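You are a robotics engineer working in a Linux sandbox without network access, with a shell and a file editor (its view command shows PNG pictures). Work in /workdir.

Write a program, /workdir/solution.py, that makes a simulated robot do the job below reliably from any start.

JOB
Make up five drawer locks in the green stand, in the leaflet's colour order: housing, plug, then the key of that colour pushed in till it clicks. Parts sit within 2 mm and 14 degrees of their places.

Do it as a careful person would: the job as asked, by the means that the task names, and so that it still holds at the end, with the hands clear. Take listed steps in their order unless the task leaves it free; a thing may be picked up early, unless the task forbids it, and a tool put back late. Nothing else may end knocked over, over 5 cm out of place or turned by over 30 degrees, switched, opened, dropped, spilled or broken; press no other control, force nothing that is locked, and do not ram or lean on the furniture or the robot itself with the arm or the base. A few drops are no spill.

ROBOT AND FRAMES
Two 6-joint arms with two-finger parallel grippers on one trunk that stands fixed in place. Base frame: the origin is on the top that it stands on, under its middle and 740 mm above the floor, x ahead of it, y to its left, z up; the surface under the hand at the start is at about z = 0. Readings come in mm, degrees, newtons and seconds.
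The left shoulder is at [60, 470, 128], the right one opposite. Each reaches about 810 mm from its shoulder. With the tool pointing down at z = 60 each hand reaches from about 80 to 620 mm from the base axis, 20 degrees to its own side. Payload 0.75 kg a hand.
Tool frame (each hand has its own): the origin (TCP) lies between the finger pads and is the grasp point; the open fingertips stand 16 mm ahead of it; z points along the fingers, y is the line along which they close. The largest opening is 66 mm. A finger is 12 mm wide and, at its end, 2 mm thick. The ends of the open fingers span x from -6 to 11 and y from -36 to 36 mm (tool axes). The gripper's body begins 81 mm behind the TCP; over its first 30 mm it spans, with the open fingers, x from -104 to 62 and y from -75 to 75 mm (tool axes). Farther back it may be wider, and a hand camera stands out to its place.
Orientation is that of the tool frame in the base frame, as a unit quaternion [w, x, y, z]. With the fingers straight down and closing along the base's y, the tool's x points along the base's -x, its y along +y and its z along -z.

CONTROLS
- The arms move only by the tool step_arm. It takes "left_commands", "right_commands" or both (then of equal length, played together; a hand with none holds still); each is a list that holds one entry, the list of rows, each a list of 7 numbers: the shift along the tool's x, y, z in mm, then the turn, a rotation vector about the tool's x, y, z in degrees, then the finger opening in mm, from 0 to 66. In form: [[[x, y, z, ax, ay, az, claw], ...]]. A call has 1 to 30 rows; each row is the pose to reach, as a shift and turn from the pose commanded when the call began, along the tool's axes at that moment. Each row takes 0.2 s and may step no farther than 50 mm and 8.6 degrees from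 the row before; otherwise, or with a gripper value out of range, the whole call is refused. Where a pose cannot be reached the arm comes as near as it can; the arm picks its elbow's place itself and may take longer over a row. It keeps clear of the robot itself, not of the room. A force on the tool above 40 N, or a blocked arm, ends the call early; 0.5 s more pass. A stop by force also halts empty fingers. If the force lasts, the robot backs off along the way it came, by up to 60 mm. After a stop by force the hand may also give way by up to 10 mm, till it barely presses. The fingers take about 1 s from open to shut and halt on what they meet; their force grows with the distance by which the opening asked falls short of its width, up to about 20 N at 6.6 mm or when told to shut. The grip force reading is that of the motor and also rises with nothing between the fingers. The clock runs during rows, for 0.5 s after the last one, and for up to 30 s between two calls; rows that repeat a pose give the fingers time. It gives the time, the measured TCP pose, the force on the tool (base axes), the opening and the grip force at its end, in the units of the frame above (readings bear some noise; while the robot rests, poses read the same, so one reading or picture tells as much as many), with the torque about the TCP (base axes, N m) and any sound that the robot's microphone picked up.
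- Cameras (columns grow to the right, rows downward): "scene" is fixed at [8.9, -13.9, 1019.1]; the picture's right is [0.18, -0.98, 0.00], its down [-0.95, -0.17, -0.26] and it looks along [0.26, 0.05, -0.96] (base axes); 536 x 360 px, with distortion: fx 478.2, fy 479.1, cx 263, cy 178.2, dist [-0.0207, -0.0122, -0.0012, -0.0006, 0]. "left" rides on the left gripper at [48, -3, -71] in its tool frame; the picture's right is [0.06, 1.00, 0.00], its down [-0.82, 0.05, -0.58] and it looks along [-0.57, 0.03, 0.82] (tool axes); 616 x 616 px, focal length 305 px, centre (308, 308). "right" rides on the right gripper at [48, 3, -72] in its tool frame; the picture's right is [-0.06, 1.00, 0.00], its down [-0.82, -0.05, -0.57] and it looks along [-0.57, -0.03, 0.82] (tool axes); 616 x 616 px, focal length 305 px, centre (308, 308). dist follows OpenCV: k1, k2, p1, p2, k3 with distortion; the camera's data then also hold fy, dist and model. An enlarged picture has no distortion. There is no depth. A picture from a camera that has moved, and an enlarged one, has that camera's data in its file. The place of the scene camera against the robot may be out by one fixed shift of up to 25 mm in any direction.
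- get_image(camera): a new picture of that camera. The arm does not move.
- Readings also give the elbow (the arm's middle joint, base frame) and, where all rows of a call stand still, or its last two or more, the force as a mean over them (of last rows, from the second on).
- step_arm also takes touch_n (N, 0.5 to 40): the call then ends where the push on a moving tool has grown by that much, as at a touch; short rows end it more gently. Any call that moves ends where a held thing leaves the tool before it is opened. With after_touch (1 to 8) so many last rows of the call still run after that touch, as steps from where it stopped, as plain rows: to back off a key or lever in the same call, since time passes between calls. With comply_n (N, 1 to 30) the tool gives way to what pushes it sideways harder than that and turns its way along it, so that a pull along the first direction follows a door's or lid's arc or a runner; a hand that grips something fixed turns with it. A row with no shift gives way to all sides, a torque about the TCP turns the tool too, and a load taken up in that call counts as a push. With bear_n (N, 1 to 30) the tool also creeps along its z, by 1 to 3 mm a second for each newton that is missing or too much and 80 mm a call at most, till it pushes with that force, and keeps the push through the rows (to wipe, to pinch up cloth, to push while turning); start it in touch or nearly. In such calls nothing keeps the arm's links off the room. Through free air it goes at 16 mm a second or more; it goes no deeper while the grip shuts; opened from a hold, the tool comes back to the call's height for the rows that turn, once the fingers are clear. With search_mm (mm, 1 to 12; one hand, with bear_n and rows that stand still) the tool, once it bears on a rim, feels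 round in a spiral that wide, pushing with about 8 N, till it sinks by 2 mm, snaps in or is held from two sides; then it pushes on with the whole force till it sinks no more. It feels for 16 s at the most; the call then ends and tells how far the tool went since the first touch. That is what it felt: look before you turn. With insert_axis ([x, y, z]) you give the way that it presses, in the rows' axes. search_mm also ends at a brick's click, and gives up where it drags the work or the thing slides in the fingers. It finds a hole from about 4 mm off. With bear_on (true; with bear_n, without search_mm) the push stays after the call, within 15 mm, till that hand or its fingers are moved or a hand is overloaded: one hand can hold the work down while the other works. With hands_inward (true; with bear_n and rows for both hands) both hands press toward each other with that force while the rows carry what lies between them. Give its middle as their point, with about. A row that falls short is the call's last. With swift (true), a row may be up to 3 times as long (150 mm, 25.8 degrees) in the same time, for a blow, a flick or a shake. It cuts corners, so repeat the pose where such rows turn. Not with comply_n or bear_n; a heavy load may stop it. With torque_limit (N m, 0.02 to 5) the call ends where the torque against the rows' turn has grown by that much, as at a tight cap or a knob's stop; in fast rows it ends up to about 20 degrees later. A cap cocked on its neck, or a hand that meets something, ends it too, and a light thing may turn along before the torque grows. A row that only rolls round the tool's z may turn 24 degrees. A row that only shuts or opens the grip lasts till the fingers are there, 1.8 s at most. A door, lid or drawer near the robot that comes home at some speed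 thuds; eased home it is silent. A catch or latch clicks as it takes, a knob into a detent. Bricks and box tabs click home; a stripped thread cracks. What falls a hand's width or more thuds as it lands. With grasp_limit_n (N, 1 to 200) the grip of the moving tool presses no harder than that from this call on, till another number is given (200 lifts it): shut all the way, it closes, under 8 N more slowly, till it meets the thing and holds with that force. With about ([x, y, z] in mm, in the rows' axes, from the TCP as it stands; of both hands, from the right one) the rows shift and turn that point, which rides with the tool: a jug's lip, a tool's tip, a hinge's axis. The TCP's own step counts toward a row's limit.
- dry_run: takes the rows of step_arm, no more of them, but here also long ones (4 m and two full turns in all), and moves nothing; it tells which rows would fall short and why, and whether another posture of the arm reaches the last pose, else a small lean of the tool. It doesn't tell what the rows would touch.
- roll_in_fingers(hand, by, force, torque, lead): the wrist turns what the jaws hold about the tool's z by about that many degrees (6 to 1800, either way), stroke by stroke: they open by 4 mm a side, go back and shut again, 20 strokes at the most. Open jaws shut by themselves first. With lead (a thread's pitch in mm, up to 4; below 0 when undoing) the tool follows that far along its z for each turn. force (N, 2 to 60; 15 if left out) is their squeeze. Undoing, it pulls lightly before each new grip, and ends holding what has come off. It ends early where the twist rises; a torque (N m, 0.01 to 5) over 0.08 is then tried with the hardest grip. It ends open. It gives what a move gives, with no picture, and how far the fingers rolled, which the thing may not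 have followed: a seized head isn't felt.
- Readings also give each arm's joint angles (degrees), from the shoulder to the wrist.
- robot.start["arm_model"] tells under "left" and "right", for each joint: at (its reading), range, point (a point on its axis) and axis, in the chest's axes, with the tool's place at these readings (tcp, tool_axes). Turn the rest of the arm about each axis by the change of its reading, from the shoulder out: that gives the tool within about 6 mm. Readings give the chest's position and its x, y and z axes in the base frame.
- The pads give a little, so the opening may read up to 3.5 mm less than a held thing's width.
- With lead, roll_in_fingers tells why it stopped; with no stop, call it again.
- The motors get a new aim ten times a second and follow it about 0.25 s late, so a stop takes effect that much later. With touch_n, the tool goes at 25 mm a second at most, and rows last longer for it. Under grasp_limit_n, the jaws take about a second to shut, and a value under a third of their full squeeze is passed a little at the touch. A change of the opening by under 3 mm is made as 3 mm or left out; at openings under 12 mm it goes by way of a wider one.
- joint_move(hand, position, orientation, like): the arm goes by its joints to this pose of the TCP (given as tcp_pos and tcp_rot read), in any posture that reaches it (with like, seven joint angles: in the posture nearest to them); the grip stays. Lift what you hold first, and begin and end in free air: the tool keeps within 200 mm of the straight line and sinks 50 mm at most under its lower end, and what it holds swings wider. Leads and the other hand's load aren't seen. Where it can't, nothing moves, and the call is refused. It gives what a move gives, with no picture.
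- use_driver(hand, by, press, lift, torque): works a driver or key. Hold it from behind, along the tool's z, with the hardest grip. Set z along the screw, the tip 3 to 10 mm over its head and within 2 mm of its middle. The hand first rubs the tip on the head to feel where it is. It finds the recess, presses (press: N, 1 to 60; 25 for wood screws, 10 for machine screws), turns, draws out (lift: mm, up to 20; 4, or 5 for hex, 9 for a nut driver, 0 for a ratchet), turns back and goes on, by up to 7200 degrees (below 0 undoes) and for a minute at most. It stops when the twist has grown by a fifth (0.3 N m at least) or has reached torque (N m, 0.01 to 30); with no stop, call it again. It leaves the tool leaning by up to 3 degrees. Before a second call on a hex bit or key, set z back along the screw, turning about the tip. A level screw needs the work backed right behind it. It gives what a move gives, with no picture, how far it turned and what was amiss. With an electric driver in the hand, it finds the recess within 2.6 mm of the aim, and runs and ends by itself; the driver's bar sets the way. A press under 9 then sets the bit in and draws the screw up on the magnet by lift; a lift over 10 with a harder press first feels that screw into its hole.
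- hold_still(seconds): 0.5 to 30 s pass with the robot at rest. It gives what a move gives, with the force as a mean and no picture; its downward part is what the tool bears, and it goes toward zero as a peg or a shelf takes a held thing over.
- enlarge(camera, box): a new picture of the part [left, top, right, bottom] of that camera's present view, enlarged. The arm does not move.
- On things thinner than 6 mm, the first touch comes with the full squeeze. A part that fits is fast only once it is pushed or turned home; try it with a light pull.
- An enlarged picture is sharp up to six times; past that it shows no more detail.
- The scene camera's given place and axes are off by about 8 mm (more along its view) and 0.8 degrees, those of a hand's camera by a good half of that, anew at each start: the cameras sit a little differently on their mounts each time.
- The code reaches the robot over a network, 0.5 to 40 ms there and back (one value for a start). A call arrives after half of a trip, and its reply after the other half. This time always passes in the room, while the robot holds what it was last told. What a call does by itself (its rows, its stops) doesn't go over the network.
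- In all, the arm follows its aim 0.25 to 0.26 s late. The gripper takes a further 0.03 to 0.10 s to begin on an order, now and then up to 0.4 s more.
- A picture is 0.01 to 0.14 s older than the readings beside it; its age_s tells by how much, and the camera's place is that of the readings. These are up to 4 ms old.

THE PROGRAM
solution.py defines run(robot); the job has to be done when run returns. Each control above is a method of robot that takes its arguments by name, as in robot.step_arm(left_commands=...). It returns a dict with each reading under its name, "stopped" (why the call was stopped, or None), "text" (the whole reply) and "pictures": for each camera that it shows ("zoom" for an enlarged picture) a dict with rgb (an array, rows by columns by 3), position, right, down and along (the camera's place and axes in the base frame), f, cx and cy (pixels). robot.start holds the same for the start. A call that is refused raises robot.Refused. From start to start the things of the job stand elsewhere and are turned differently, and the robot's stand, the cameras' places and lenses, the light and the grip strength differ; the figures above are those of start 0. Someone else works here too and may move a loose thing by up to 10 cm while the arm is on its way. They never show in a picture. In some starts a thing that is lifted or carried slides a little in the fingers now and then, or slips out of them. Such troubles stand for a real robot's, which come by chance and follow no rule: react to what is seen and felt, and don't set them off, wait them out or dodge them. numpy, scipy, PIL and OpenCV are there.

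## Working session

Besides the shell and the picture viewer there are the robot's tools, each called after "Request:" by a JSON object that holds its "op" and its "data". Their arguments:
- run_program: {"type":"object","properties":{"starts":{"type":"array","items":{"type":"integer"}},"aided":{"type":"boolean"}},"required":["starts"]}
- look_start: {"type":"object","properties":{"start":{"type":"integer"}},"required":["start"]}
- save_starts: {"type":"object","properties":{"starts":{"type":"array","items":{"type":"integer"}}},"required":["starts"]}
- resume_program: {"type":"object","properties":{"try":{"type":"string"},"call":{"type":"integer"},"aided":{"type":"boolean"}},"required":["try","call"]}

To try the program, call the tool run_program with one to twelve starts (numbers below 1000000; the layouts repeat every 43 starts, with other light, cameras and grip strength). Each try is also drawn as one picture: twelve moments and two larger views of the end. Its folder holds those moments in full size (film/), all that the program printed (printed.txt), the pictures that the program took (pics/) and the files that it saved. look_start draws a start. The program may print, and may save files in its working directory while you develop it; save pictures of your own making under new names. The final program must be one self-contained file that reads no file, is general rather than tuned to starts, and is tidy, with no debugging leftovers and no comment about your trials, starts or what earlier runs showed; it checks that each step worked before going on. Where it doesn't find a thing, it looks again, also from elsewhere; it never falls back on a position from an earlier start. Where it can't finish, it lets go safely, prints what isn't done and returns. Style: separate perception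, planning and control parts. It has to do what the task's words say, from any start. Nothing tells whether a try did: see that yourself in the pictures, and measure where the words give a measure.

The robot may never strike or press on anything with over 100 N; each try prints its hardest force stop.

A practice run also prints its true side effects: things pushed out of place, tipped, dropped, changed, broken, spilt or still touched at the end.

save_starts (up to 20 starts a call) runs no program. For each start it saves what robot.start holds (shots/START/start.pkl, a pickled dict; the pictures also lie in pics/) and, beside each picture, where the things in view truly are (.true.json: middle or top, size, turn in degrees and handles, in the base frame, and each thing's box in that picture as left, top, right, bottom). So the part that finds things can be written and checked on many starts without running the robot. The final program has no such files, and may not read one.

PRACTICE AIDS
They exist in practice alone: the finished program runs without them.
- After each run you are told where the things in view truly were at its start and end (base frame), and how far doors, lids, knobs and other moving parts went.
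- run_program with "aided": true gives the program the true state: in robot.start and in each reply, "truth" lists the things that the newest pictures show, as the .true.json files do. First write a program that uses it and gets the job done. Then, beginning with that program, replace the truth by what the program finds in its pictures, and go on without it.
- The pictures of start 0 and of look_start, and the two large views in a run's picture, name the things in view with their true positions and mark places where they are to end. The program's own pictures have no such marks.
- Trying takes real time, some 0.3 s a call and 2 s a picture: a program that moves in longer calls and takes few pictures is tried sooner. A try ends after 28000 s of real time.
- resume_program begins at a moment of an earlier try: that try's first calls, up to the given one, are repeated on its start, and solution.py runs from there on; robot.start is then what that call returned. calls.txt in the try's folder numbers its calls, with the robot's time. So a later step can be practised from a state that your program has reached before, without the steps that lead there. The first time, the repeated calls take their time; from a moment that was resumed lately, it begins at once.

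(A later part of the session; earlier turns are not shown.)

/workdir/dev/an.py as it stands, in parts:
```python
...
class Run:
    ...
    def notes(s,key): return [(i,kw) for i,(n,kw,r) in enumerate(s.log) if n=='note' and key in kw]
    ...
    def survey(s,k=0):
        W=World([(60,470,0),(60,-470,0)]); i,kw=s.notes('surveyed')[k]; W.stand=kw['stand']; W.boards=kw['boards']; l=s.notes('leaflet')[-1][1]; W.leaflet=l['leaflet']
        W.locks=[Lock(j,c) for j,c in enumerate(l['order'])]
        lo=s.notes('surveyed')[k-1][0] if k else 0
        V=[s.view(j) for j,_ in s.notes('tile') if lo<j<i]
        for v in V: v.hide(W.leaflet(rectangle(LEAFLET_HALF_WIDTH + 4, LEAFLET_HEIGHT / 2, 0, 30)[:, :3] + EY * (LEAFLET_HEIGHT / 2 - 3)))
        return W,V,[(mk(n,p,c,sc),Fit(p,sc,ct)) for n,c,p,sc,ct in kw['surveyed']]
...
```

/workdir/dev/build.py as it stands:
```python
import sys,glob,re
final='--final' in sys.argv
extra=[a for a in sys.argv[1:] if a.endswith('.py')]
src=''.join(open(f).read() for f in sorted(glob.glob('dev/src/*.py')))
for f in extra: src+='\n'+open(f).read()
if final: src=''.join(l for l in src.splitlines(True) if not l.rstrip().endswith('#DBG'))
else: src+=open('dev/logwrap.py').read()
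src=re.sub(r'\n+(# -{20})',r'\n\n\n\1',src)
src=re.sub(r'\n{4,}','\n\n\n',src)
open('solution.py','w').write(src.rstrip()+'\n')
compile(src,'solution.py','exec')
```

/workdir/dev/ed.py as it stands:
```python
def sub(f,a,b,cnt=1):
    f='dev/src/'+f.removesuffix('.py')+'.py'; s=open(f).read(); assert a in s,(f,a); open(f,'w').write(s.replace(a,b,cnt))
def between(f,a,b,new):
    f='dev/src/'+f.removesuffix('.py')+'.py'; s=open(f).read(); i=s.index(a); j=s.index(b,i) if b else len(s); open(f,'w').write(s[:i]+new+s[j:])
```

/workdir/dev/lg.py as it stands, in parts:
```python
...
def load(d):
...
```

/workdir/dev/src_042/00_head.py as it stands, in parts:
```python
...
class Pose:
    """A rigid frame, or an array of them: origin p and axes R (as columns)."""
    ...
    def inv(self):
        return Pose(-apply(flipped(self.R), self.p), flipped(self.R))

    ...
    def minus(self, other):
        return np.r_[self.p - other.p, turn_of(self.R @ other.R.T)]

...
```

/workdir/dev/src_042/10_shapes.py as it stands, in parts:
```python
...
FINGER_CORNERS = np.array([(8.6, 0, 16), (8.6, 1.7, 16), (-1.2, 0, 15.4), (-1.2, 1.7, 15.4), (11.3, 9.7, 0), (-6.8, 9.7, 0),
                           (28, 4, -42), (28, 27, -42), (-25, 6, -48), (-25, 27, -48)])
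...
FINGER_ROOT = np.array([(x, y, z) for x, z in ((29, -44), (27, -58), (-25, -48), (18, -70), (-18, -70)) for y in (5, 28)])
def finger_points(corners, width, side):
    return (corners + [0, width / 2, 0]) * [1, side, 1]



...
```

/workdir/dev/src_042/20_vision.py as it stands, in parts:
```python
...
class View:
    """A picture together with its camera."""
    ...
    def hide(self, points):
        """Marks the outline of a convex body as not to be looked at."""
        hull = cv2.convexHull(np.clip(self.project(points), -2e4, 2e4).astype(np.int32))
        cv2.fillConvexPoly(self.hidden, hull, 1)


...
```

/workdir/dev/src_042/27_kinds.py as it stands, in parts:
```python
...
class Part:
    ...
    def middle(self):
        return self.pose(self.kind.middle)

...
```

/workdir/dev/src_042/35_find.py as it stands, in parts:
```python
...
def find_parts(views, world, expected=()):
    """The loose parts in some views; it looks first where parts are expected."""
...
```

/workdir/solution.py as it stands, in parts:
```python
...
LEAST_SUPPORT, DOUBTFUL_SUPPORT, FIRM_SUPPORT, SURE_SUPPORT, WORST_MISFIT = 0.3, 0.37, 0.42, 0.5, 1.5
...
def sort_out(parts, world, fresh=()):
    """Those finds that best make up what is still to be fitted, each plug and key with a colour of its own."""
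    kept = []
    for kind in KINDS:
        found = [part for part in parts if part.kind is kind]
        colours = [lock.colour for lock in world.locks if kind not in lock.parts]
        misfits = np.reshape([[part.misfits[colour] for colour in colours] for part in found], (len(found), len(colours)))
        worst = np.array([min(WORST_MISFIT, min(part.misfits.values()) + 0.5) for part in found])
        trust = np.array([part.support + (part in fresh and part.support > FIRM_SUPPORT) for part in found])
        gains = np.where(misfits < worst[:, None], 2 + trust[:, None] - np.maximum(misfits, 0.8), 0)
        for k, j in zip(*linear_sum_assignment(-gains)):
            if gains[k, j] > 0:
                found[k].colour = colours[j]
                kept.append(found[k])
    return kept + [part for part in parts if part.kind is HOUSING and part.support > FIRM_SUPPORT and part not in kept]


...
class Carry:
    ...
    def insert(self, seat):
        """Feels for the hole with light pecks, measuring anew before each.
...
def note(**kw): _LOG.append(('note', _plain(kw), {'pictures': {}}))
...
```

```bash
cd /workdir && export OMP_NUM_THREADS=1 OPENBLAS_NUM_THREADS=1 && sed -n '/^def find_parts/,/^def merged/p' dev/src/35_find.py | head -48; sed -n '/^def tones\|^def appraise\|^def support_of\|^def examine/,/^$/p' dev/src/35_find.py | head -5; grep -n "^def " dev/src/35_find.py | cut -c1-110
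```

```text
def find_parts(views, world, expected=()):
    """The loose parts in some views; it looks first where parts are expected."""
    fitted, found = world.seated() + [part for part in world.parts if part.lock], []
    for view, uv, known in spots_in(views, world, expected):
        if any(covers(view, part, uv) for part in fitted + found if part.support > FIRM_SUPPORT):
            continue
        part = identify(view, uv, world, known)
        view.forget()
        note(spot=(0, view.on_level(uv, 20), part and (part.kind.name, part.middle, part.support)))  #DBG
        if part is None or not world.has_room(part.middle):
            continue
        if all(part.support > rival.support for rival in fitted + found if clash(part, rival)):
            found = [other for other in found if not clash(part, other)] + [part]
    return found


def key_guesses(view, uv):
    """The poses, of all that a key can have, in which it best matches a view round a pixel."""
    centre, coarse, mark = view.on_level(uv, 20), KEY.model(2.0), mark_of(KEY)
    sight, guesses = unit(view.camera.p - centre), []
    across = Rotation.align_vectors([sight], [EZ])[0].as_matrix()
    spins, shifts = across @ about(EZ, np.arange(0, 360.0, 10)), square_grid(14.0, 2.0) @ across.T
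    for polar in np.arange(20.0, 170, 14):
        for azimuth in np.linspace(0, 180, 2 + int(10 * np.sin(np.radians(polar))), endpoint=False):
            poses = Pose(centre, spins @ about(EY, -polar) @ about(EZ, -azimuth)) * Pose(-mark)
            edges = coarse(poses[0].inv()(view.camera.p))
            p, R = spread_out(poses, shifts)
            scores = match(view, edges, p, R, 1.5 * view.scale(centre))
            guesses.append((scores.max() * np.sqrt(len(edges)), Pose(p[scores.argmax()], R[scores.argmax()])))
    return [pose for _, pose in sorted(guesses, key=lambda guess: -guess[0])[:25]]


def tinged(view, uv, colour):
    """Whether a good patch of what shows round a pixel has a colour."""
    patch = uv + square_grid(16, 2)[:, :2] * view.scale(view.on_level(uv, 20))
    return sum(colour_misfits(rgb)[colour] < 1 for rgb in sample(view.rgb, patch)) > 8


def agreed_fits(views, guesses, world):
    """The best fits of a key to several views, from guesses that suit the first and may be off along its line of sight."""
    view, coarse, starts = views[0], KEY.model(2.0), []
    for guess in guesses:
        pose = fit_edges([(view, coarse)], guess, [3, 3, 3, 10, 10, 10], [2.5, 1.7, 1.2, 1]).pose
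        mark = pose(mark_of(KEY))
        slid = pose.shifted(view.on_level(view.project(mark), np.arange(2, 75, 1.5)[:, None]) - mark)
        scores = sum(match(other, coarse(pose.inv()(other.camera.p)), slid.p, slid.R, 2 * other.scale(mark)) for other in views)
        starts.append((scores.max(), slid[scores.argmax()]))
    return [fit_edges([(other, unhidden(KEY.model(), start, world)) for other in views],
9:def colour_misfits(rgb):
17:def misfits_of(view, kind, pose):
38:def find_leaflet(view):
47:def read_leaflet(view, leaflet):
61:def find_boards(views):
98:def busy_spots(view, world):
117:def mark_of(kind):
122:def unhidden(model, pose, world):
132:def rated(view, kind, pose, seated, world=None):
143:def floors_for(view, uv, world, height):
161:def old_guesses(view, known):
174:def new_guesses(view, uv, world, kind, rest):
192:def identify(view, uv, world, known=None):
210:def spots_in(views, world, expected=()):
225:def find_parts(views, world, expected=()):
241:def key_guesses(view, uv):
257:def tinged(view, uv, colour):
263:def agreed_fits(views, guesses, world):
277:def find_fallen_key(views, world, colour):
297:def clash(part, other):
302:def covers(view, part, uv):
308:def merged(found, known):
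318:def sort_out(parts, world, fresh=()):
335:def locate(view, kind, guess, slack, seated=False, possible=lambda pose: True):
351:def swung_guesses(view, tool, held):
362:def find_held(view, tool, width, kind, held):
388:def refit(view, model, guess, slack):
397:def levelled(view, pose, height, near):
403:def find_in_lock(view, stand, lock, kind):
```

```bash
cd /workdir && export OMP_NUM_THREADS=1 OPENBLAS_NUM_THREADS=1 && sed -n 9,36p dev/src/35_find.py; sed -n 132,141p dev/src/35_find.py; cat > dev/t68.py <<'E'
from an import *
import re
R=Run('runs/043_start1006'); W,V,F=R.survey()
# hand-eye and joint offsets are taken from the aided try's view nearest in pose
cams=[(kw['cam'],list(R.log[i-1][2]['pictures'].values())[0],kw) for i,kw in R.notes('cam') if kw['side']=='right']
d='runs/042_start1006'; calls=[l.split() for l in open(d+'/calls.txt')]
m=dict(zip([int(c[0]) for c in calls if c[3] in('enlarge','get_image')],[f for f in sorted(glob.glob(d+'/pics/*.png')) if '/000_' not in f]))
def raw(p): return Pose(p['position'],np.c_[p['right'],p['down'],p['along']])
for c in (599,647,686,724,765):
    j=json.load(open(m[c][:-4]+'.json')); j['rgb']=cv2.imread(m[c])[:,:,::-1].copy(); v=View(j)
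    cam,p,kw=min(cams,key=lambda e:np.abs(raw(e[1]).minus(raw(j))).max())
    v.camera=cam*raw(p).inv()*raw(j); v.rgb=cv2.transform(v.rgb,np.diag(kw['gains'])); tool=v.camera*cam.inv()*kw['tool']
    for side in (1,-1):
        for cc in (FINGER_CORNERS,FINGER_ROOT): v.hide(tool(finger_points(cc,33,side)))
    print(c,[(p.kind.name,p.middle.round().tolist(),round(p.support,2),{k[0]:round(x,1) for k,x in p.misfits.items() if x<2}) for p in find_parts([v],W)])
E
python3 dev/t68.py 2>&1 | sed 's/np.float[0-9]*//g' | cut -c1-420
```

```text
def colour_misfits(rgb):
    """How far a colour is from each of COLOURS; under 1 is a match."""
    hue, saturation, _ = cv2.cvtColor(np.float32([[rgb]]), cv2.COLOR_RGB2HSV)[0, 0]
    misfits = {name: max(abs(wrap(hue - own)) / stray, least / max(saturation, 0.01))
               for name, (own, stray, least) in HUES.items()}
    return {**misfits, "white": saturation / 0.24}


def misfits_of(view, kind, pose):
    """How unlike each colour a plug's cap or a key's bow looks, on the faces that mirror least of the table."""
    if kind is HOUSING:
        return dict.fromkeys(COLOURS, 0.0)
    eye = pose.inv()(view.camera.p)
    if kind is PLUG:
        out = ring(1.0, 0, 36)[:, :3]
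        points = np.vstack([6.0 * out, CAP_RADIUS * out - 2.4 * EZ])
        normals = np.vstack([0 * out + EZ, out])
    else:
        y, z = (a.ravel() for a in np.meshgrid(np.linspace(-7, 7, 6), np.linspace(-9, -17, 6)))
        points = np.vstack([np.c_[0 * y + np.sign(eye[0]) * BOW_HALF_THICK, y, z], np.c_[0 * y, y, 0 * y],
                            np.c_[y / 7, 0 * y + np.sign(eye[1]) * BOW_HALF_WIDTH, z]])
        normals = np.repeat([np.sign(eye[0]) * EX, EZ, np.sign(eye[1]) * EY], len(y), 0)
    uv = view.project(pose(points))
    seen = view.shows(uv) & (normals @ unit(eye) > 0.25)
    upward = seen & (normals @ pose.R[2] > 0.5)
    seen = upward if upward.sum() >= 5 else seen
    return colour_misfits(np.median(sample(view.rgb, uv[seen]), 0)) if seen.sum() >= 5 else dict.fromkeys(COLOURS, 9.0)

def rated(view, kind, pose, seated, world=None):
    """The part at a pose, with what a view says of it; of a housing, whose body mirrors the table, the bore counts most."""
    eye, model = pose.inv()(view.camera.p), kind.model(seated=seated)
    edges = (model if world is None else unhidden(model, pose, world))(eye)
    support = support_of(view, placed(edges, pose), pose(mark_of(kind) * (kind is KEY or not seated)))
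    if kind is HOUSING and abs(unit(eye)[2]) > 0.55:
        bore = notched_bore(0 if eye[2] > 0 else -HOUSING_LENGTH, 0.7, 0)
        support = (support + support_of(view, placed(bore, pose), pose(bore[:, :3].mean(0)))) / 2
    return Part(kind, pose, misfits_of(view, kind, pose), support)

599 [('key', [112.0, -226.0, 31.0], (0.84), {'g': (0.6), 'w': (1.5)}), ('key', [132.0, -196.0, 31.0], (0.76), {'r': (0.4)}), ('key', [92.0, -256.0, 31.0], (0.82), {'w': (0.3)})]
647 [('key', [73.0, -286.0, 31.0], (0.84), {'y': (0.4), 'g': (1.7)}), ('key', [53.0, -316.0, 31.0], (0.77), {'g': (1.7), 'b': (0.4)})]
686 [('key', [73.0, -286.0, 31.0], (0.81), {'r': (1.9), 'y': (0.6), 'g': (1.7)}), ('key', [93.0, -257.0, 31.0], (0.83), {'w': (0.3)})]
724 [('key', [133.0, -193.0, 31.0], (0.82), {'r': (0.5)}), ('key', [103.0, -215.0, 31.0], (0.46), {'r': (1.4), 'y': (1.0), 'g': (2.0)})]
765 [('key', [99.0, -231.0, 31.0], (0.33), {'r': (1.4), 'y': (1.0), 'g': (1.9)}), ('key', [91.0, -245.0, 31.0], (0.32), {'r': (1.2), 'y': (1.3)})]
```

```bash
cd /workdir && export OMP_NUM_THREADS=1 OPENBLAS_NUM_THREADS=1 && python3 - <<'E'
import sys; sys.path.insert(0,'dev')
from ed import *
sub('35_find','(part in fresh and part.support > FIRM_SUPPORT)','(part in fresh and part.support > SURE_SUPPORT)')
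E
cp -r dev/src dev/src_044; python3 dev/build.py --final; cp solution.py dev/final_044.py; diff dev/final_042.py solution.py; awk 'length>130' solution.py | wc -l; grep -c "note(" solution.py
```

```text
1292c1292
<         trust = np.array([part.support + (part in fresh and part.support > FIRM_SUPPORT) for part in found])
---
>         trust = np.array([part.support + (part in fresh and part.support > SURE_SUPPORT) for part in found])
0
0
```

Request:
{"op": "run_program", "data": {"starts": [1010,1011,1012,1013,1014,1015,1016,1017,1018,1019,1020,1021]}}

```text
start 1010: the program ran to its end; ended at 951 s after 751 calls; force stops 0; side effects: none; picture: runs/044_start1010/film.png
truly, at the start (base frame, mm): drawer lock housing middle [279.0, 91.0, 12.0], turned 87.0 degrees; green-capped plug middle [249.0, 326.0, 17.0], turned -152.0 degrees; drawer lock housing middle [186.0, 96.0, 12.0], turned 162.0 degrees; blue-capped plug middle [275.0, 369.0, 17.0], turned 116.0 degrees; drawer lock housing middle [237.0, -62.0, 12.0], turned -121.0 degrees; white-capped plug middle [198.0, 165.0, 17.0], turned 60.0 degrees; drawer lock housing middle [234.0, -136.0, 12.0], turned -41.0 degrees; red-capped plug middle [365.0, -61.0, 17.0], turned -105.0 degrees; drawer lock housing middle [402.0, 370.0, 12.0], turned 58.0 degrees; yellow-capped plug middle [282.0, 205.0, 29.0], turned 95.0 degrees; blue key middle [356.0, -439.0, 31.0], turned -54.0 degrees; red key middle [272.0, -322.0, 31.0], turned -54.0 degrees; yellow key middle [335.0, -410.0, 31.0], turned -54.0 degrees; leaflet middle [539.0, -54.0, 133.0], turned -92.0 degrees; shell board middle [294.0, 233.0, 6.0], turned -90.0 degrees; plug holder middle [385.0, 210.0, 12.0], turned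 -90.0 degrees
truly, at the end (base frame, mm): drawer lock housing middle [315.0, -80.0, 35.0], turned 90.0 degrees; drawer lock housing middle [315.0, -30.0, 35.0], turned -89.0 degrees; drawer lock housing middle [315.0, -130.0, 35.0], turned 90.0 degrees; white-capped plug middle [316.0, -80.0, 34.0], turned 90.0 degrees; drawer lock housing middle [315.0, -180.0, 35.0], turned -90.0 degrees; red-capped plug middle [315.0, -130.0, 34.0], turned -93.0 degrees; drawer lock housing middle [315.0, 20.0, 35.0], turned 91.0 degrees; yellow-capped plug middle [315.0, -180.0, 34.0], turned -91.0 degrees; green key middle [315.0, 20.0, 51.0], turned 88.0 degrees; blue key middle [316.0, -30.0, 50.0], turned 92.0 degrees; white key middle [316.0, -80.0, 50.0], turned 91.0 degrees; red key middle [316.0, -130.0, 50.0], turned -93.0 degrees; yellow key middle [316.0, -180.0, 50.0], turned 89.0 degrees; key holder middle [315.0, -380.0, 16.0], turned -52.0 degrees; shell board middle [294.0, 233.0, 6.0], turned -90.0 degrees; plug holder middle [385.0, 210.0, 12.0], turned -90.0 degrees
All five locks are made up.

start 1011: the program ran to its end; ended at 997 s after 812 calls; force stops 0; side effects: none; picture: runs/044_start1011/film.png
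truly, at the start (base frame, mm): drawer lock housing middle [382.0, 144.0, 12.0], turned 146.0 degrees; green-capped plug middle [404.0, -7.0, 17.0], turned -170.0 degrees; drawer lock housing middle [137.0, 169.0, 12.0], turned 59.0 degrees; blue-capped plug middle [162.0, 334.0, 17.0], turned -177.0 degrees; drawer lock housing middle [224.0, 432.0, 12.0], turned 101.0 degrees; white-capped plug middle [284.0, 452.0, 17.0], turned 5.0 degrees; drawer lock housing middle [187.0, 278.0, 12.0], turned -111.0 degrees; red-capped plug middle [390.0, 227.0, 17.0], turned -101.0 degrees; drawer lock housing middle [287.0, 209.0, 12.0], turned 178.0 degrees; yellow-capped plug middle [293.0, 107.0, 17.0], turned -24.0 degrees; green key middle [272.0, -263.0, 31.0], turned -99.0 degrees; red key middle [278.0, -228.0, 31.0], turned -99.0 degrees; leaflet middle [549.0, -67.0, 133.0], turned -88.0 degrees; plug holder middle [335.0, 310.0, 12.0], turned -90.0 degrees; shell board middle [235.0, 310.0, 6.0], turned -90.0 degrees; key holder middle [266.0, -299.0, 16.0], turned -99.0 degrees
truly, at the end (base frame, mm): drawer lock housing middle [265.0, -80.0, 35.0], turned 90.0 degrees; drawer lock housing middle [265.0, -30.0, 35.0], turned 90.0 degrees; blue-capped plug middle [265.0, 70.0, 34.0], turned -93.0 degrees; drawer lock housing middle [265.0, 120.0, 35.0], turned 90.0 degrees; white-capped plug middle [265.0, 20.0, 34.0], turned 91.0 degrees; drawer lock housing middle [265.0, 70.0, 35.0], turned -90.0 degrees; red-capped plug middle [265.0, -30.0, 34.0], turned -91.0 degrees; drawer lock housing middle [265.0, 20.0, 35.0], turned -90.0 degrees; yellow-capped plug middle [265.0, -80.0, 34.0], turned 92.0 degrees; green key middle [265.0, 120.0, 50.0], turned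 -88.0 degrees; blue key middle [266.0, 70.0, 50.0], turned -92.0 degrees; white key middle [266.0, 20.0, 50.0], turned -89.0 degrees; red key middle [266.0, -30.0, 50.0], turned -90.0 degrees; yellow key middle [265.0, -80.0, 50.0], turned -87.0 degrees; key holder middle [262.0, -298.0, 16.0], turned -100.0 degrees; shell board middle [235.0, 310.0, 6.0], turned -90.0 degrees
a housing is no longer where it was seen
the right arm was stopped: stopped in row 2 (right hand): the held thing left the tool; the commanded pose is now the measured one
All five locks are made up.

start 1012: the program ran to its end; ended at 1143 s after 909 calls; force stops 0; side effects: none; picture: runs/044_start1012/film.png
truly, at the start (base frame, mm): drawer lock housing middle [371.0, -18.0, 12.0], turned -24.0 degrees; green-capped plug middle [380.0, 61.0, 17.0], turned -151.0 degrees; drawer lock housing middle [274.0, 79.0, 10.0], turned 83.0 degrees; blue-capped plug middle [220.0, 278.0, 17.0], turned -45.0 degrees; drawer lock housing middle [451.0, 20.0, 12.0], turned -36.0 degrees; white-capped plug middle [351.0, 351.0, 17.0], turned 177.0 degrees; drawer lock housing middle [212.0, -106.0, 12.0], turned 79.0 degrees; red-capped plug middle [289.0, 342.0, 17.0], turned 167.0 degrees; drawer lock housing middle [229.0, 72.0, 12.0], turned 92.0 degrees; yellow-capped plug middle [437.0, 180.0, 17.0], turned -161.0 degrees; green key middle [418.0, -253.0, 31.0], turned -107.0 degrees; blue key middle [386.0, -356.0, 31.0], turned -107.0 degrees; white key middle [408.0, -288.0, 31.0], turned -107.0 degrees; red key middle [429.0, -219.0, 31.0], turned -107.0 degrees; yellow key middle [397.0, -322.0, 31.0], turned -107.0 degrees; shell board middle [298.0, 185.0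, 6.0], turned -94.0 degrees
truly, at the end (base frame, mm): drawer lock housing middle [315.0, -130.0, 35.0], turned -90.0 degrees; green-capped plug middle [315.0, 20.0, 34.0], turned -94.0 degrees; drawer lock housing middle [315.0, 20.0, 35.0], turned -90.0 degrees; drawer lock housing middle [315.0, -80.0, 35.0], turned -90.0 degrees; white-capped plug middle [315.0, -81.0, 34.0], turned 93.0 degrees; drawer lock housing middle [315.0, -180.0, 35.0], turned 90.0 degrees; red-capped plug middle [315.0, -130.0, 34.0], turned 87.0 degrees; drawer lock housing middle [315.0, -30.0, 35.0], turned 90.0 degrees; yellow-capped plug middle [316.0, -180.0, 34.0], turned 91.0 degrees; green key middle [315.0, 20.0, 50.0], turned 86.0 degrees; blue key middle [315.0, -30.0, 50.0], turned -88.0 degrees; white key middle [314.0, -81.0, 50.0], turned -87.0 degrees; red key middle [315.0, -130.0, 50.0], turned -92.0 degrees; yellow key middle [316.0, -180.0, 50.0], turned -89.0 degrees; key holder middle [408.0, -286.0, 16.0], turned -107.0 degrees; plug holder middle [385.0, 210.0, 12.0], turned -90.0 degrees
a housing is no longer where it was seen
the right arm was stopped: stopped in row 7 (right hand): the held thing left the tool; the commanded pose is now the measured one
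All five locks are made up.

start 1013: the program ran to its end; ended at 1245 s after 1004 calls; force stops 0; side effects: none; picture: runs/044_start1013/film.png
truly, at the start (base frame, mm): drawer lock housing middle [308.0, 327.0, 10.0], turned -13.0 degrees; green-capped plug middle [269.0, -133.0, 17.0], turned -19.0 degrees; drawer lock housing middle [233.0, 134.0, 12.0], turned 85.0 degrees; blue-capped plug middle [427.0, 103.0, 17.0], turned -105.0 degrees; drawer lock housing middle [195.0, 32.0, 12.0], turned -105.0 degrees; white-capped plug middle [319.0, 100.0, 17.0], turned 12.0 degrees; drawer lock housing middle [262.0, -7.0, 12.0], turned 118.0 degrees; red-capped plug middle [442.0, -35.0, 17.0], turned 161.0 degrees; drawer lock housing middle [420.0, -128.0, 12.0], turned 153.0 degrees; yellow-capped plug middle [401.0, 315.0, 17.0], turned -109.0 degrees; green key middle [386.0, -246.0, 31.0], turned -94.0 degrees; blue key middle [379.0, -354.0, 31.0], turned -94.0 degrees; white key middle [384.0, -282.0, 31.0], turned -94.0 degrees; red key middle [388.0, -210.0, 31.0], turned -94.0 degrees; yellow key middle [381.0, -318.0, 31.0], turned -94.0 degrees; plug holder middle [371.0, 263.0, 12.0], turned -87.0 degrees
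truly, at the end (base frame, mm): drawer lock housing middle [315.0, 20.0, 35.0], turned 90.0 degrees; green-capped plug middle [315.0, 20.0, 34.0], turned 87.0 degrees; drawer lock housing middle [315.0, -30.0, 35.0], turned 90.0 degrees; blue-capped plug middle [315.0, -30.0, 34.0], turned -87.0 degrees; drawer lock housing middle [315.0, -80.0, 35.0], turned 90.0 degrees; white-capped plug middle [315.0, -80.0, 34.0], turned 92.0 degrees; drawer lock housing middle [315.0, -130.0, 35.0], turned 90.0 degrees; red-capped plug middle [315.0, -130.0, 34.0], turned 88.0 degrees; drawer lock housing middle [315.0, -180.0, 35.0], turned 90.0 degrees; yellow-capped plug middle [316.0, -180.0, 34.0], turned 91.0 degrees; green key middle [316.0, 20.0, 50.0], turned -93.0 degrees; blue key middle [315.0, -30.0, 50.0], turned -87.0 degrees; white key middle [315.0, -79.0, 50.0], turned 92.0 degrees; red key middle [316.0, -130.0, 51.0], turned 88.0 degrees; yellow key middle [316.0, -180.0, 50.0], turned -90.0 degrees; key holder middle [385.0, -283.0, 16.0], turned -92.0 degrees
the right arm was stopped: stopped in row 2 (right hand): the held thing left the tool; the commanded pose is now the measured one
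the right arm was stopped: stopped in row 9 (right hand): the held thing left the tool; the commanded pose is now the measured one
the right arm was stopped: stopped in row 4 (right hand): the held thing left the tool; the commanded pose is now the measured one
All five locks are made up.

start 1014: the program ran to its end; ended at 858 s after 700 calls; force stops 0; side effects: none; picture: runs/044_start1014/film.png
truly, at the start (base frame, mm): drawer lock housing middle [394.0, 372.0, 12.0], turned 40.0 degrees; green-capped plug middle [292.0, 330.0, 17.0], turned -28.0 degrees; drawer lock housing middle [278.0, -36.0, 12.0], turned -170.0 degrees; blue-capped plug middle [351.0, 363.0, 17.0], turned -76.0 degrees; drawer lock housing middle [171.0, 90.0, 24.0], turned -162.0 degrees; white-capped plug middle [221.0, 353.0, 17.0], turned 34.0 degrees; drawer lock housing middle [391.0, 25.0, 12.0], turned 19.0 degrees; red-capped plug middle [434.0, 226.0, 17.0], turned -17.0 degrees; drawer lock housing middle [458.0, -52.0, 12.0], turned 19.0 degrees; yellow-capped plug middle [173.0, -4.0, 7.0], turned -178.0 degrees; green key middle [345.0, -318.0, 31.0], turned -87.0 degrees; blue key middle [350.0, -426.0, 31.0], turned -87.0 degrees; white key middle [347.0, -354.0, 31.0], turned -87.0 degrees; red key middle [344.0, -282.0, 31.0], turned -87.0 degrees; yellow key middle [349.0, -390.0, 31.0], turned -87.0 degrees; plug holder middle [385.0, 210.0, 12.0], turned -90.0 degrees
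truly, at the end (base frame, mm): drawer lock housing middle [315.0, 20.0, 35.0], turned 90.0 degrees; drawer lock housing middle [315.0, -130.0, 35.0], turned -91.0 degrees; drawer lock housing middle [315.0, -30.0, 35.0], turned 88.0 degrees; white-capped plug middle [315.0, -80.0, 34.0], turned -88.0 degrees; drawer lock housing middle [315.0, -80.0, 35.0], turned -90.0 degrees; red-capped plug middle [316.0, -130.0, 34.0], turned -93.0 degrees; drawer lock housing middle [315.0, -180.0, 35.0], turned -90.0 degrees; yellow-capped plug middle [315.0, -180.0, 34.0], turned 92.0 degrees; green key middle [316.0, 20.0, 50.0], turned -91.0 degrees; blue key middle [316.0, -30.0, 50.0], turned -90.0 degrees; white key middle [316.0, -80.0, 50.0], turned -89.0 degrees; red key middle [316.0, -130.0, 50.0], turned -93.0 degrees; yellow key middle [316.0, -180.0, 50.0], turned -88.0 degrees; key holder middle [348.0, -352.0, 16.0], turned -88.0 degrees; plug holder middle [385.0, 210.0, 12.0], turned -90.0 degrees; sealed carton middle [670.0, -546.0, 98.0], turned -91.0 degrees
All five locks are made up.

start 1015: the program ran to its end; ended at 906 s after 739 calls; force stops 0; side effects: none; picture: runs/044_start1015/film.png
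truly, at the start (base frame, mm): drawer lock housing middle [95.0, 236.0, 10.0], turned 121.0 degrees; green-capped plug middle [269.0, -15.0, 17.0], turned -93.0 degrees; drawer lock housing middle [358.0, 2.0, 12.0], turned 11.0 degrees; blue-capped plug middle [471.0, 321.0, 17.0], turned -175.0 degrees; drawer lock housing middle [374.0, -73.0, 12.0], turned 10.0 degrees; white-capped plug middle [422.0, -3.0, 17.0], turned -81.0 degrees; drawer lock housing middle [252.0, 22.0, 12.0], turned 113.0 degrees; red-capped plug middle [324.0, 91.0, 17.0], turned -72.0 degrees; drawer lock housing middle [241.0, 332.0, 12.0], turned 83.0 degrees; yellow-capped plug middle [437.0, 343.0, 17.0], turned 36.0 degrees; green key middle [198.0, -355.0, 31.0], turned -79.0 degrees; blue key middle [220.0, -460.0, 31.0], turned -79.0 degrees; red key middle [191.0, -319.0, 31.0], turned -79.0 degrees; plug holder middle [385.0, 210.0, 12.0], turned -90.0 degrees; leaflet middle [568.0, -70.0, 133.0], turned -95.0 degrees; shell board middle [179.0, 205.0, 6.0], turned -55.0 degrees
truly, at the end (base frame, mm): drawer lock housing middle [315.0, -30.0, 35.0], turned 90.0 degrees; green-capped plug middle [315.0, 20.0, 34.0], turned -90.0 degrees; drawer lock housing middle [315.0, -130.0, 35.0], turned 90.0 degrees; drawer lock housing middle [315.0, -180.0, 35.0], turned 90.0 degrees; white-capped plug middle [316.0, -80.0, 34.0], turned -91.0 degrees; drawer lock housing middle [315.0, -80.0, 35.0], turned -90.0 degrees; red-capped plug middle [316.0, -130.0, 34.0], turned -92.0 degrees; drawer lock housing middle [315.0, 20.0, 35.0], turned 90.0 degrees; yellow-capped plug middle [315.0, -180.0, 34.0], turned -89.0 degrees; green key middle [316.0, 20.0, 50.0], turned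 -90.0 degrees; white key middle [316.0, -80.0, 50.0], turned -91.0 degrees; red key middle [316.0, -130.0, 50.0], turned -92.0 degrees; yellow key middle [316.0, -180.0, 50.0], turned 91.0 degrees; key holder middle [207.0, -389.0, 16.0], turned -78.0 degrees; shell board middle [179.0, 205.0, 6.0], turned -55.0 degrees; plug holder middle [385.0, 210.0, 12.0], turned -90.0 degrees
All five locks are made up.

start 1016: the program ran to its end; ended at 934 s after 780 calls; force stops 0; side effects: none; picture: runs/044_start1016/film.png
truly, at the start (base frame, mm): drawer lock housing middle [409.0, 353.0, 12.0], turned 103.0 degrees; green-capped plug middle [209.0, 130.0, 17.0], turned 37.0 degrees; drawer lock housing middle [219.0, 428.0, 12.0], turned -179.0 degrees; blue-capped plug middle [141.0, 167.0, 17.0], turned -16.0 degrees; drawer lock housing middle [175.0, -18.0, 12.0], turned -49.0 degrees; white-capped plug middle [389.0, 300.0, 17.0], turned -158.0 degrees; drawer lock housing middle [178.0, 241.0, 12.0], turned 131.0 degrees; red-capped plug middle [176.0, 304.0, 17.0], turned -144.0 degrees; drawer lock housing middle [218.0, -95.0, 12.0], turned -87.0 degrees; yellow-capped plug middle [250.0, 112.0, 23.0], turned -166.0 degrees; green key middle [212.0, -284.0, 31.0], turned -77.0 degrees; white key middle [220.0, -319.0, 31.0], turned -77.0 degrees; red key middle [203.0, -249.0, 31.0], turned -77.0 degrees; leaflet middle [512.0, -148.0, 133.0], turned -82.0 degrees; plug holder middle [335.0, 260.0, 12.0], turned -90.0 degrees; shell board middle [235.0, 260.0, 6.0], turned -90.0 degrees
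truly, at the end (base frame, mm): drawer lock housing middle [265.0, 20.0, 35.0], turned 90.0 degrees; green-capped plug middle [265.0, 70.0, 34.0], turned 90.0 degrees; drawer lock housing middle [265.0, 70.0, 35.0], turned -90.0 degrees; blue-capped plug middle [265.0, 20.0, 34.0], turned 87.0 degrees; drawer lock housing middle [265.0, -80.0, 35.0], turned -88.0 degrees; white-capped plug middle [265.0, -30.0, 34.0], turned -90.0 degrees; drawer lock housing middle [265.0, -30.0, 35.0], turned -90.0 degrees; red-capped plug middle [264.0, -80.0, 34.0], turned 89.0 degrees; drawer lock housing middle [265.0, -130.0, 35.0], turned -90.0 degrees; yellow-capped plug middle [265.0, -130.0, 34.0], turned 89.0 degrees; green key middle [265.0, 70.0, 50.0], turned -88.0 degrees; blue key middle [266.0, 21.0, 50.0], turned -93.0 degrees; white key middle [265.0, -30.0, 50.0], turned -89.0 degrees; red key middle [264.0, -80.0, 50.0], turned -91.0 degrees; yellow key middle [265.0, -130.0, 50.0], turned -91.0 degrees; key holder middle [223.0, -316.0, 16.0], turned -78.0 degrees
a plug is no longer where it was seen
All five locks are made up.

start 1017: the program ran to its end; ended at 935 s after 780 calls; force stops 0; side effects: none; picture: runs/044_start1017/film.png
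truly, at the start (base frame, mm): drawer lock housing middle [267.0, 340.0, 12.0], turned 32.0 degrees; green-capped plug middle [265.0, -12.0, 17.0], turned -166.0 degrees; drawer lock housing middle [475.0, 239.0, 12.0], turned 75.0 degrees; blue-capped plug middle [305.0, 358.0, 17.0], turned 113.0 degrees; drawer lock housing middle [453.0, 133.0, 12.0], turned 175.0 degrees; white-capped plug middle [439.0, -32.0, 17.0], turned 52.0 degrees; drawer lock housing middle [450.0, 178.0, 12.0], turned 70.0 degrees; red-capped plug middle [239.0, 44.0, 17.0], turned 26.0 degrees; drawer lock housing middle [198.0, 225.0, 12.0], turned -52.0 degrees; yellow-capped plug middle [194.0, 263.0, 17.0], turned -173.0 degrees; green key middle [230.0, -260.0, 31.0], turned -116.0 degrees; blue key middle [183.0, -357.0, 31.0], turned -116.0 degrees; white key middle [214.0, -292.0, 31.0], turned -116.0 degrees; red key middle [245.0, -227.0, 31.0], turned -116.0 degrees; yellow key middle [198.0, -325.0, 31.0], turned -116.0 degrees; plug holder middle [385.0, 210.0, 12.0], turned -90.0 degrees
truly, at the end (base frame, mm): green-capped plug middle [315.0, 20.0, 34.0], turned -88.0 degrees; drawer lock housing middle [315.0, -180.0, 35.0], turned 90.0 degrees; white-capped plug middle [315.0, -80.0, 34.0], turned -89.0 degrees; drawer lock housing middle [315.0, -130.0, 35.0], turned 90.0 degrees; red-capped plug middle [315.0, -130.0, 34.0], turned -88.0 degrees; drawer lock housing middle [315.0, -80.0, 35.0], turned 90.0 degrees; yellow-capped plug middle [316.0, -180.0, 34.0], turned 91.0 degrees; green key middle [315.0, 20.0, 51.0], turned -88.0 degrees; blue key middle [315.0, -30.0, 50.0], turned -88.0 degrees; white key middle [315.0, -80.0, 50.0], turned -89.0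 degrees; red key middle [315.0, -130.0, 50.0], turned -88.0 degrees; yellow key middle [316.0, -180.0, 50.0], turned -89.0 degrees; key holder middle [213.0, -293.0, 16.0], turned -115.0 degrees; shell board middle [285.0, 210.0, 6.0], turned -90.0 degrees; plug holder middle [385.0, 210.0, 12.0], turned -90.0 degrees; leaflet middle [569.0, -210.0, 133.0], turned -89.0 degrees
a housing is no longer where it was seen
All five locks are made up.

start 1018: the program ran to its end; ended at 826 s after 670 calls; force stops 0; side effects: none; picture: runs/044_start1018/film.png
truly, at the start (base frame, mm): drawer lock housing middle [212.0, 178.0, 12.0], turned 158.0 degrees; green-capped plug middle [206.0, -4.0, 17.0], turned 135.0 degrees; drawer lock housing middle [309.0, 82.0, 12.0], turned 165.0 degrees; blue-capped plug middle [327.0, 360.0, 17.0], turned 39.0 degrees; drawer lock housing middle [451.0, 57.0, 12.0], turned -145.0 degrees; white-capped plug middle [216.0, 111.0, 17.0], turned -87.0 degrees; drawer lock housing middle [479.0, 245.0, 12.0], turned -77.0 degrees; red-capped plug middle [462.0, 122.0, 17.0], turned 127.0 degrees; drawer lock housing middle [265.0, 65.0, 12.0], turned -143.0 degrees; yellow-capped plug middle [369.0, 26.0, 17.0], turned 32.0 degrees; blue key middle [256.0, -425.0, 31.0], turned -125.0 degrees; red key middle [340.0, -308.0, 31.0], turned -125.0 degrees; yellow key middle [277.0, -396.0, 31.0], turned -125.0 degrees; shell board middle [285.0, 210.0, 6.0], turned -90.0 degrees; plug holder middle [385.0, 210.0, 12.0], turned -90.0 degrees; leaflet middle [610.0, -121.0, 133.0], turned -85.0 degrees
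truly, at the end (base frame, mm): drawer lock housing middle [315.0, -30.0, 35.0], turned -90.0 degrees; drawer lock housing middle [315.0, -80.0, 35.0], turned 90.0 degrees; drawer lock housing middle [315.0, -180.0, 35.0], turned -91.0 degrees; white-capped plug middle [315.0, -80.0, 34.0], turned -87.0 degrees; drawer lock housing middle [315.0, 20.0, 35.0], turned -90.0 degrees; red-capped plug middle [316.0, -130.0, 34.0], turned 93.0 degrees; drawer lock housing middle [315.0, -130.0, 35.0], turned 90.0 degrees; yellow-capped plug middle [314.0, -180.0, 34.0], turned -91.0 degrees; green key middle [316.0, 20.0, 50.0], turned -90.0 degrees; blue key middle [316.0, -31.0, 50.0], turned -91.0 degrees; white key middle [316.0, -80.0, 50.0], turned -89.0 degrees; red key middle [316.0, -130.0, 50.0], turned -87.0 degrees; yellow key middle [314.0, -180.0, 51.0], turned -90.0 degrees; key holder middle [296.0, -369.0, 16.0], turned -127.0 degrees; shell board middle [285.0, 210.0, 6.0], turned -90.0 degrees; plug holder middle [385.0, 210.0, 12.0], turned -90.0 degrees
All five locks are made up.

start 1019: the program ran to its end; ended at 1091 s after 909 calls; force stops 0; side effects: none; picture: runs/044_start1019/film.png
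truly, at the start (base frame, mm): drawer lock housing middle [314.0, 91.0, 12.0], turned 133.0 degrees; green-capped plug middle [426.0, 256.0, 17.0], turned -171.0 degrees; drawer lock housing middle [204.0, 250.0, 12.0], turned 22.0 degrees; blue-capped plug middle [226.0, 109.0, 7.0], turned -100.0 degrees; drawer lock housing middle [158.0, 260.0, 12.0], turned -70.0 degrees; white-capped plug middle [191.0, 111.0, 17.0], turned -128.0 degrees; drawer lock housing middle [231.0, 145.0, 12.0], turned -165.0 degrees; red-capped plug middle [162.0, 384.0, 17.0], turned -44.0 degrees; drawer lock housing middle [327.0, -66.0, 12.0], turned -152.0 degrees; yellow-capped plug middle [160.0, 160.0, 17.0], turned 77.0 degrees; green key middle [156.0, -192.0, 31.0], turned -79.0 degrees; blue key middle [177.0, -298.0, 31.0], turned -79.0 degrees; white key middle [163.0, -227.0, 31.0], turned -79.0 degrees; red key middle [149.0, -157.0, 31.0], turned -79.0 degrees; yellow key middle [170.0, -263.0, 31.0], turned -79.0 degrees; plug holder middle [335.0, 260.0, 12.0], turned -90.0 degrees
truly, at the end (base frame, mm): drawer lock housing middle [265.0, -80.0, 35.0], turned 90.0 degrees; green-capped plug middle [265.0, 70.0, 34.0], turned -93.0 degrees; drawer lock housing middle [265.0, 20.0, 35.0], turned 90.0 degrees; blue-capped plug middle [265.0, 20.0, 34.0], turned 91.0 degrees; drawer lock housing middle [265.0, 70.0, 35.0], turned -90.0 degrees; white-capped plug middle [265.0, -31.0, 34.0], turned -88.0 degrees; drawer lock housing middle [265.0, -30.0, 35.0], turned -90.0 degrees; red-capped plug middle [265.0, -80.0, 34.0], turned -89.0 degrees; drawer lock housing middle [265.0, -130.0, 35.0], turned -90.0 degrees; yellow-capped plug middle [265.0, -130.0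, 34.0], turned 89.0 degrees; green key middle [265.0, 70.0, 50.0], turned -92.0 degrees; blue key middle [266.0, 20.0, 50.0], turned -89.0 degrees; white key middle [265.0, -31.0, 50.0], turned -88.0 degrees; red key middle [265.0, -80.0, 50.0], turned -89.0 degrees; yellow key middle [265.0, -130.0, 51.0], turned -91.0 degrees; shell board middle [232.0, 287.0, 6.0], turned -83.0 degrees
a housing is no longer where it was seen
the left arm was stopped: stopped in row 5 (left hand): the held thing left the tool; the commanded pose is now the measured one
the left arm refused a move: row 1 steps farther than a row can; nothing moved
All five locks are made up.

start 1020: the program ran to its end; ended at 1035 s after 830 calls; force stops 0; side effects: none; picture: runs/044_start1020/film.png
truly, at the start (base frame, mm): drawer lock housing middle [157.0, 182.0, 12.0], turned 104.0 degrees; green-capped plug middle [150.0, 371.0, 7.0], turned -174.0 degrees; drawer lock housing middle [248.0, 184.0, 12.0], turned -89.0 degrees; blue-capped plug middle [297.0, 205.0, 17.0], turned -64.0 degrees; drawer lock housing middle [124.0, 320.0, 12.0], turned 77.0 degrees; white-capped plug middle [201.0, 418.0, 7.0], turned -1.0 degrees; drawer lock housing middle [261.0, 437.0, 12.0], turned 6.0 degrees; red-capped plug middle [318.0, 95.0, 17.0], turned -94.0 degrees; drawer lock housing middle [368.0, 255.0, 12.0], turned -95.0 degrees; yellow-capped plug middle [103.0, 251.0, 17.0], turned -68.0 degrees; green key middle [141.0, -230.0, 31.0], turned -78.0 degrees; blue key middle [164.0, -336.0, 31.0], turned -78.0 degrees; white key middle [148.0, -266.0, 31.0], turned -78.0 degrees; red key middle [133.0, -195.0, 31.0], turned -78.0 degrees; yellow key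 middle [156.0, -301.0, 31.0], turned -78.0 degrees; sealed carton middle [570.0, -446.0, 98.0], turned -91.0 degrees
truly, at the end (base frame, mm): drawer lock housing middle [215.0, -80.0, 35.0], turned 89.0 degrees; drawer lock housing middle [215.0, -30.0, 35.0], turned -87.0 degrees; blue-capped plug middle [216.0, 70.0, 34.0], turned -88.0 degrees; drawer lock housing middle [215.0, 70.0, 35.0], turned -91.0 degrees; white-capped plug middle [216.0, 20.0, 34.0], turned 92.0 degrees; drawer lock housing middle [215.0, 120.0, 35.0], turned 90.0 degrees; red-capped plug middle [215.0, -30.0, 34.0], turned 94.0 degrees; drawer lock housing middle [215.0, 20.0, 35.0], turned 89.0 degrees; yellow-capped plug middle [215.0, -80.0, 34.0], turned 91.0 degrees; green key middle [215.0, 120.0, 50.0], turned -89.0 degrees; blue key middle [216.0, 70.0, 50.0], turned 91.0 degrees; white key middle [216.0, 20.0, 50.0], turned -88.0 degrees; red key middle [215.0, -30.0, 50.0], turned -85.0 degrees; yellow key middle [215.0, -80.0, 50.0], turned -88.0 degrees; plug holder middle [281.0, 309.0, 12.0], turned -85.0 degrees; shell board middle [185.0, 309.0, 6.0], turned -90.0 degrees
All five locks are made up.

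start 1021: the program ran to its end; ended at 841 s after 688 calls; force stops 0; side effects: none; picture: runs/044_start1021/film.png
truly, at the start (base frame, mm): drawer lock housing middle [482.0, 166.0, 12.0], turned -83.0 degrees; green-capped plug middle [397.0, 362.0, 17.0], turned 66.0 degrees; drawer lock housing middle [384.0, -78.0, 12.0], turned -26.0 degrees; blue-capped plug middle [245.0, 253.0, 17.0], turned -128.0 degrees; drawer lock housing middle [223.0, 32.0, 12.0], turned 46.0 degrees; white-capped plug middle [454.0, 292.0, 17.0], turned -46.0 degrees; drawer lock housing middle [367.0, -8.0, 12.0], turned -24.0 degrees; red-capped plug middle [426.0, -69.0, 17.0], turned 139.0 degrees; drawer lock housing middle [356.0, 54.0, 12.0], turned -34.0 degrees; yellow-capped plug middle [217.0, 104.0, 17.0], turned 128.0 degrees; green key middle [188.0, -311.0, 31.0], turned -74.0 degrees; blue key middle [219.0, -415.0, 31.0], turned -74.0 degrees; white key middle [199.0, -346.0, 31.0], turned -74.0 degrees; red key middle [178.0, -277.0, 31.0], turned -74.0 degrees; yellow key middle [209.0, -380.0, 31.0], turned -74.0 degrees; shell board middle [285.0, 210.0, 6.0], turned -90.0 degrees
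truly, at the end (base frame, mm): drawer lock housing middle [315.0, 20.0, 35.0], turned -91.0 degrees; drawer lock housing middle [315.0, -180.0, 35.0], turned -89.0 degrees; blue-capped plug middle [315.0, -30.0, 34.0], turned 90.0 degrees; drawer lock housing middle [315.0, -80.0, 35.0], turned -90.0 degrees; white-capped plug middle [315.0, -80.0, 34.0], turned -91.0 degrees; drawer lock housing middle [315.0, -130.0, 35.0], turned 90.0 degrees; red-capped plug middle [315.0, -130.0, 34.0], turned 91.0 degrees; drawer lock housing middle [315.0, -30.0, 35.0], turned 89.0 degrees; yellow-capped plug middle [315.0, -180.0, 34.0], turned 89.0 degrees; green key middle [316.0, 20.0, 50.0], turned -91.0 degrees; blue key middle [315.0, -30.0, 50.0], turned 89.0 degrees; white key middle [316.0, -80.0, 50.0], turned -91.0 degrees; red key middle [316.0, -130.0, 50.0], turned -89.0 degrees; yellow key middle [315.0, -180.0, 51.0], turned 90.0 degrees; key holder middle [197.0, -344.0, 16.0], turned -75.0 degrees; shell board middle [285.0, 210.0, 6.0], turned -90.0 degrees
All five locks are made up.
```

```bash
cd /workdir && cmp solution.py dev/final_044.py && echo same && python3 dev/t67.py 044; ls -la view | tail -5; cat dev/t67.py
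```

```text
same
drwxr-xr-x 2 agent agent    4096 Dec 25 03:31 .
drwxr-xr-x 8 agent agent    4096 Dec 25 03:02 ..
-rw-r--r-- 1 agent agent 1550065 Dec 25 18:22 m1.png
-rw-r--r-- 1 agent agent 1888869 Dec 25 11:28 m2.png
-rw-r--r-- 1 agent agent 2496338 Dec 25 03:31 m3.png
import cv2,glob,sys,numpy as np
# last close view of each try
ims=[]
for d in sorted(glob.glob('runs/%s_start*'%sys.argv[1])):
    f=sorted(glob.glob(d+'/film/11_*.png'))[0]; im=cv2.imread(f); h,w=im.shape[:2]
    im=cv2.resize(im[int(.2*h):int(.85*h),int(.3*w):int(.85*w)],(330,290),interpolation=cv2.INTER_CUBIC)
    cv2.putText(im,d.split('start')[1],(4,18),0,.6,(0,255,255),2); ims.append(im)
while len(ims)%4: ims.append(ims[0]*0)
cv2.imwrite('view/m1.png',np.vstack([np.hstack(ims[i:i+4]) for i in range(0,len(ims),4)]))
```

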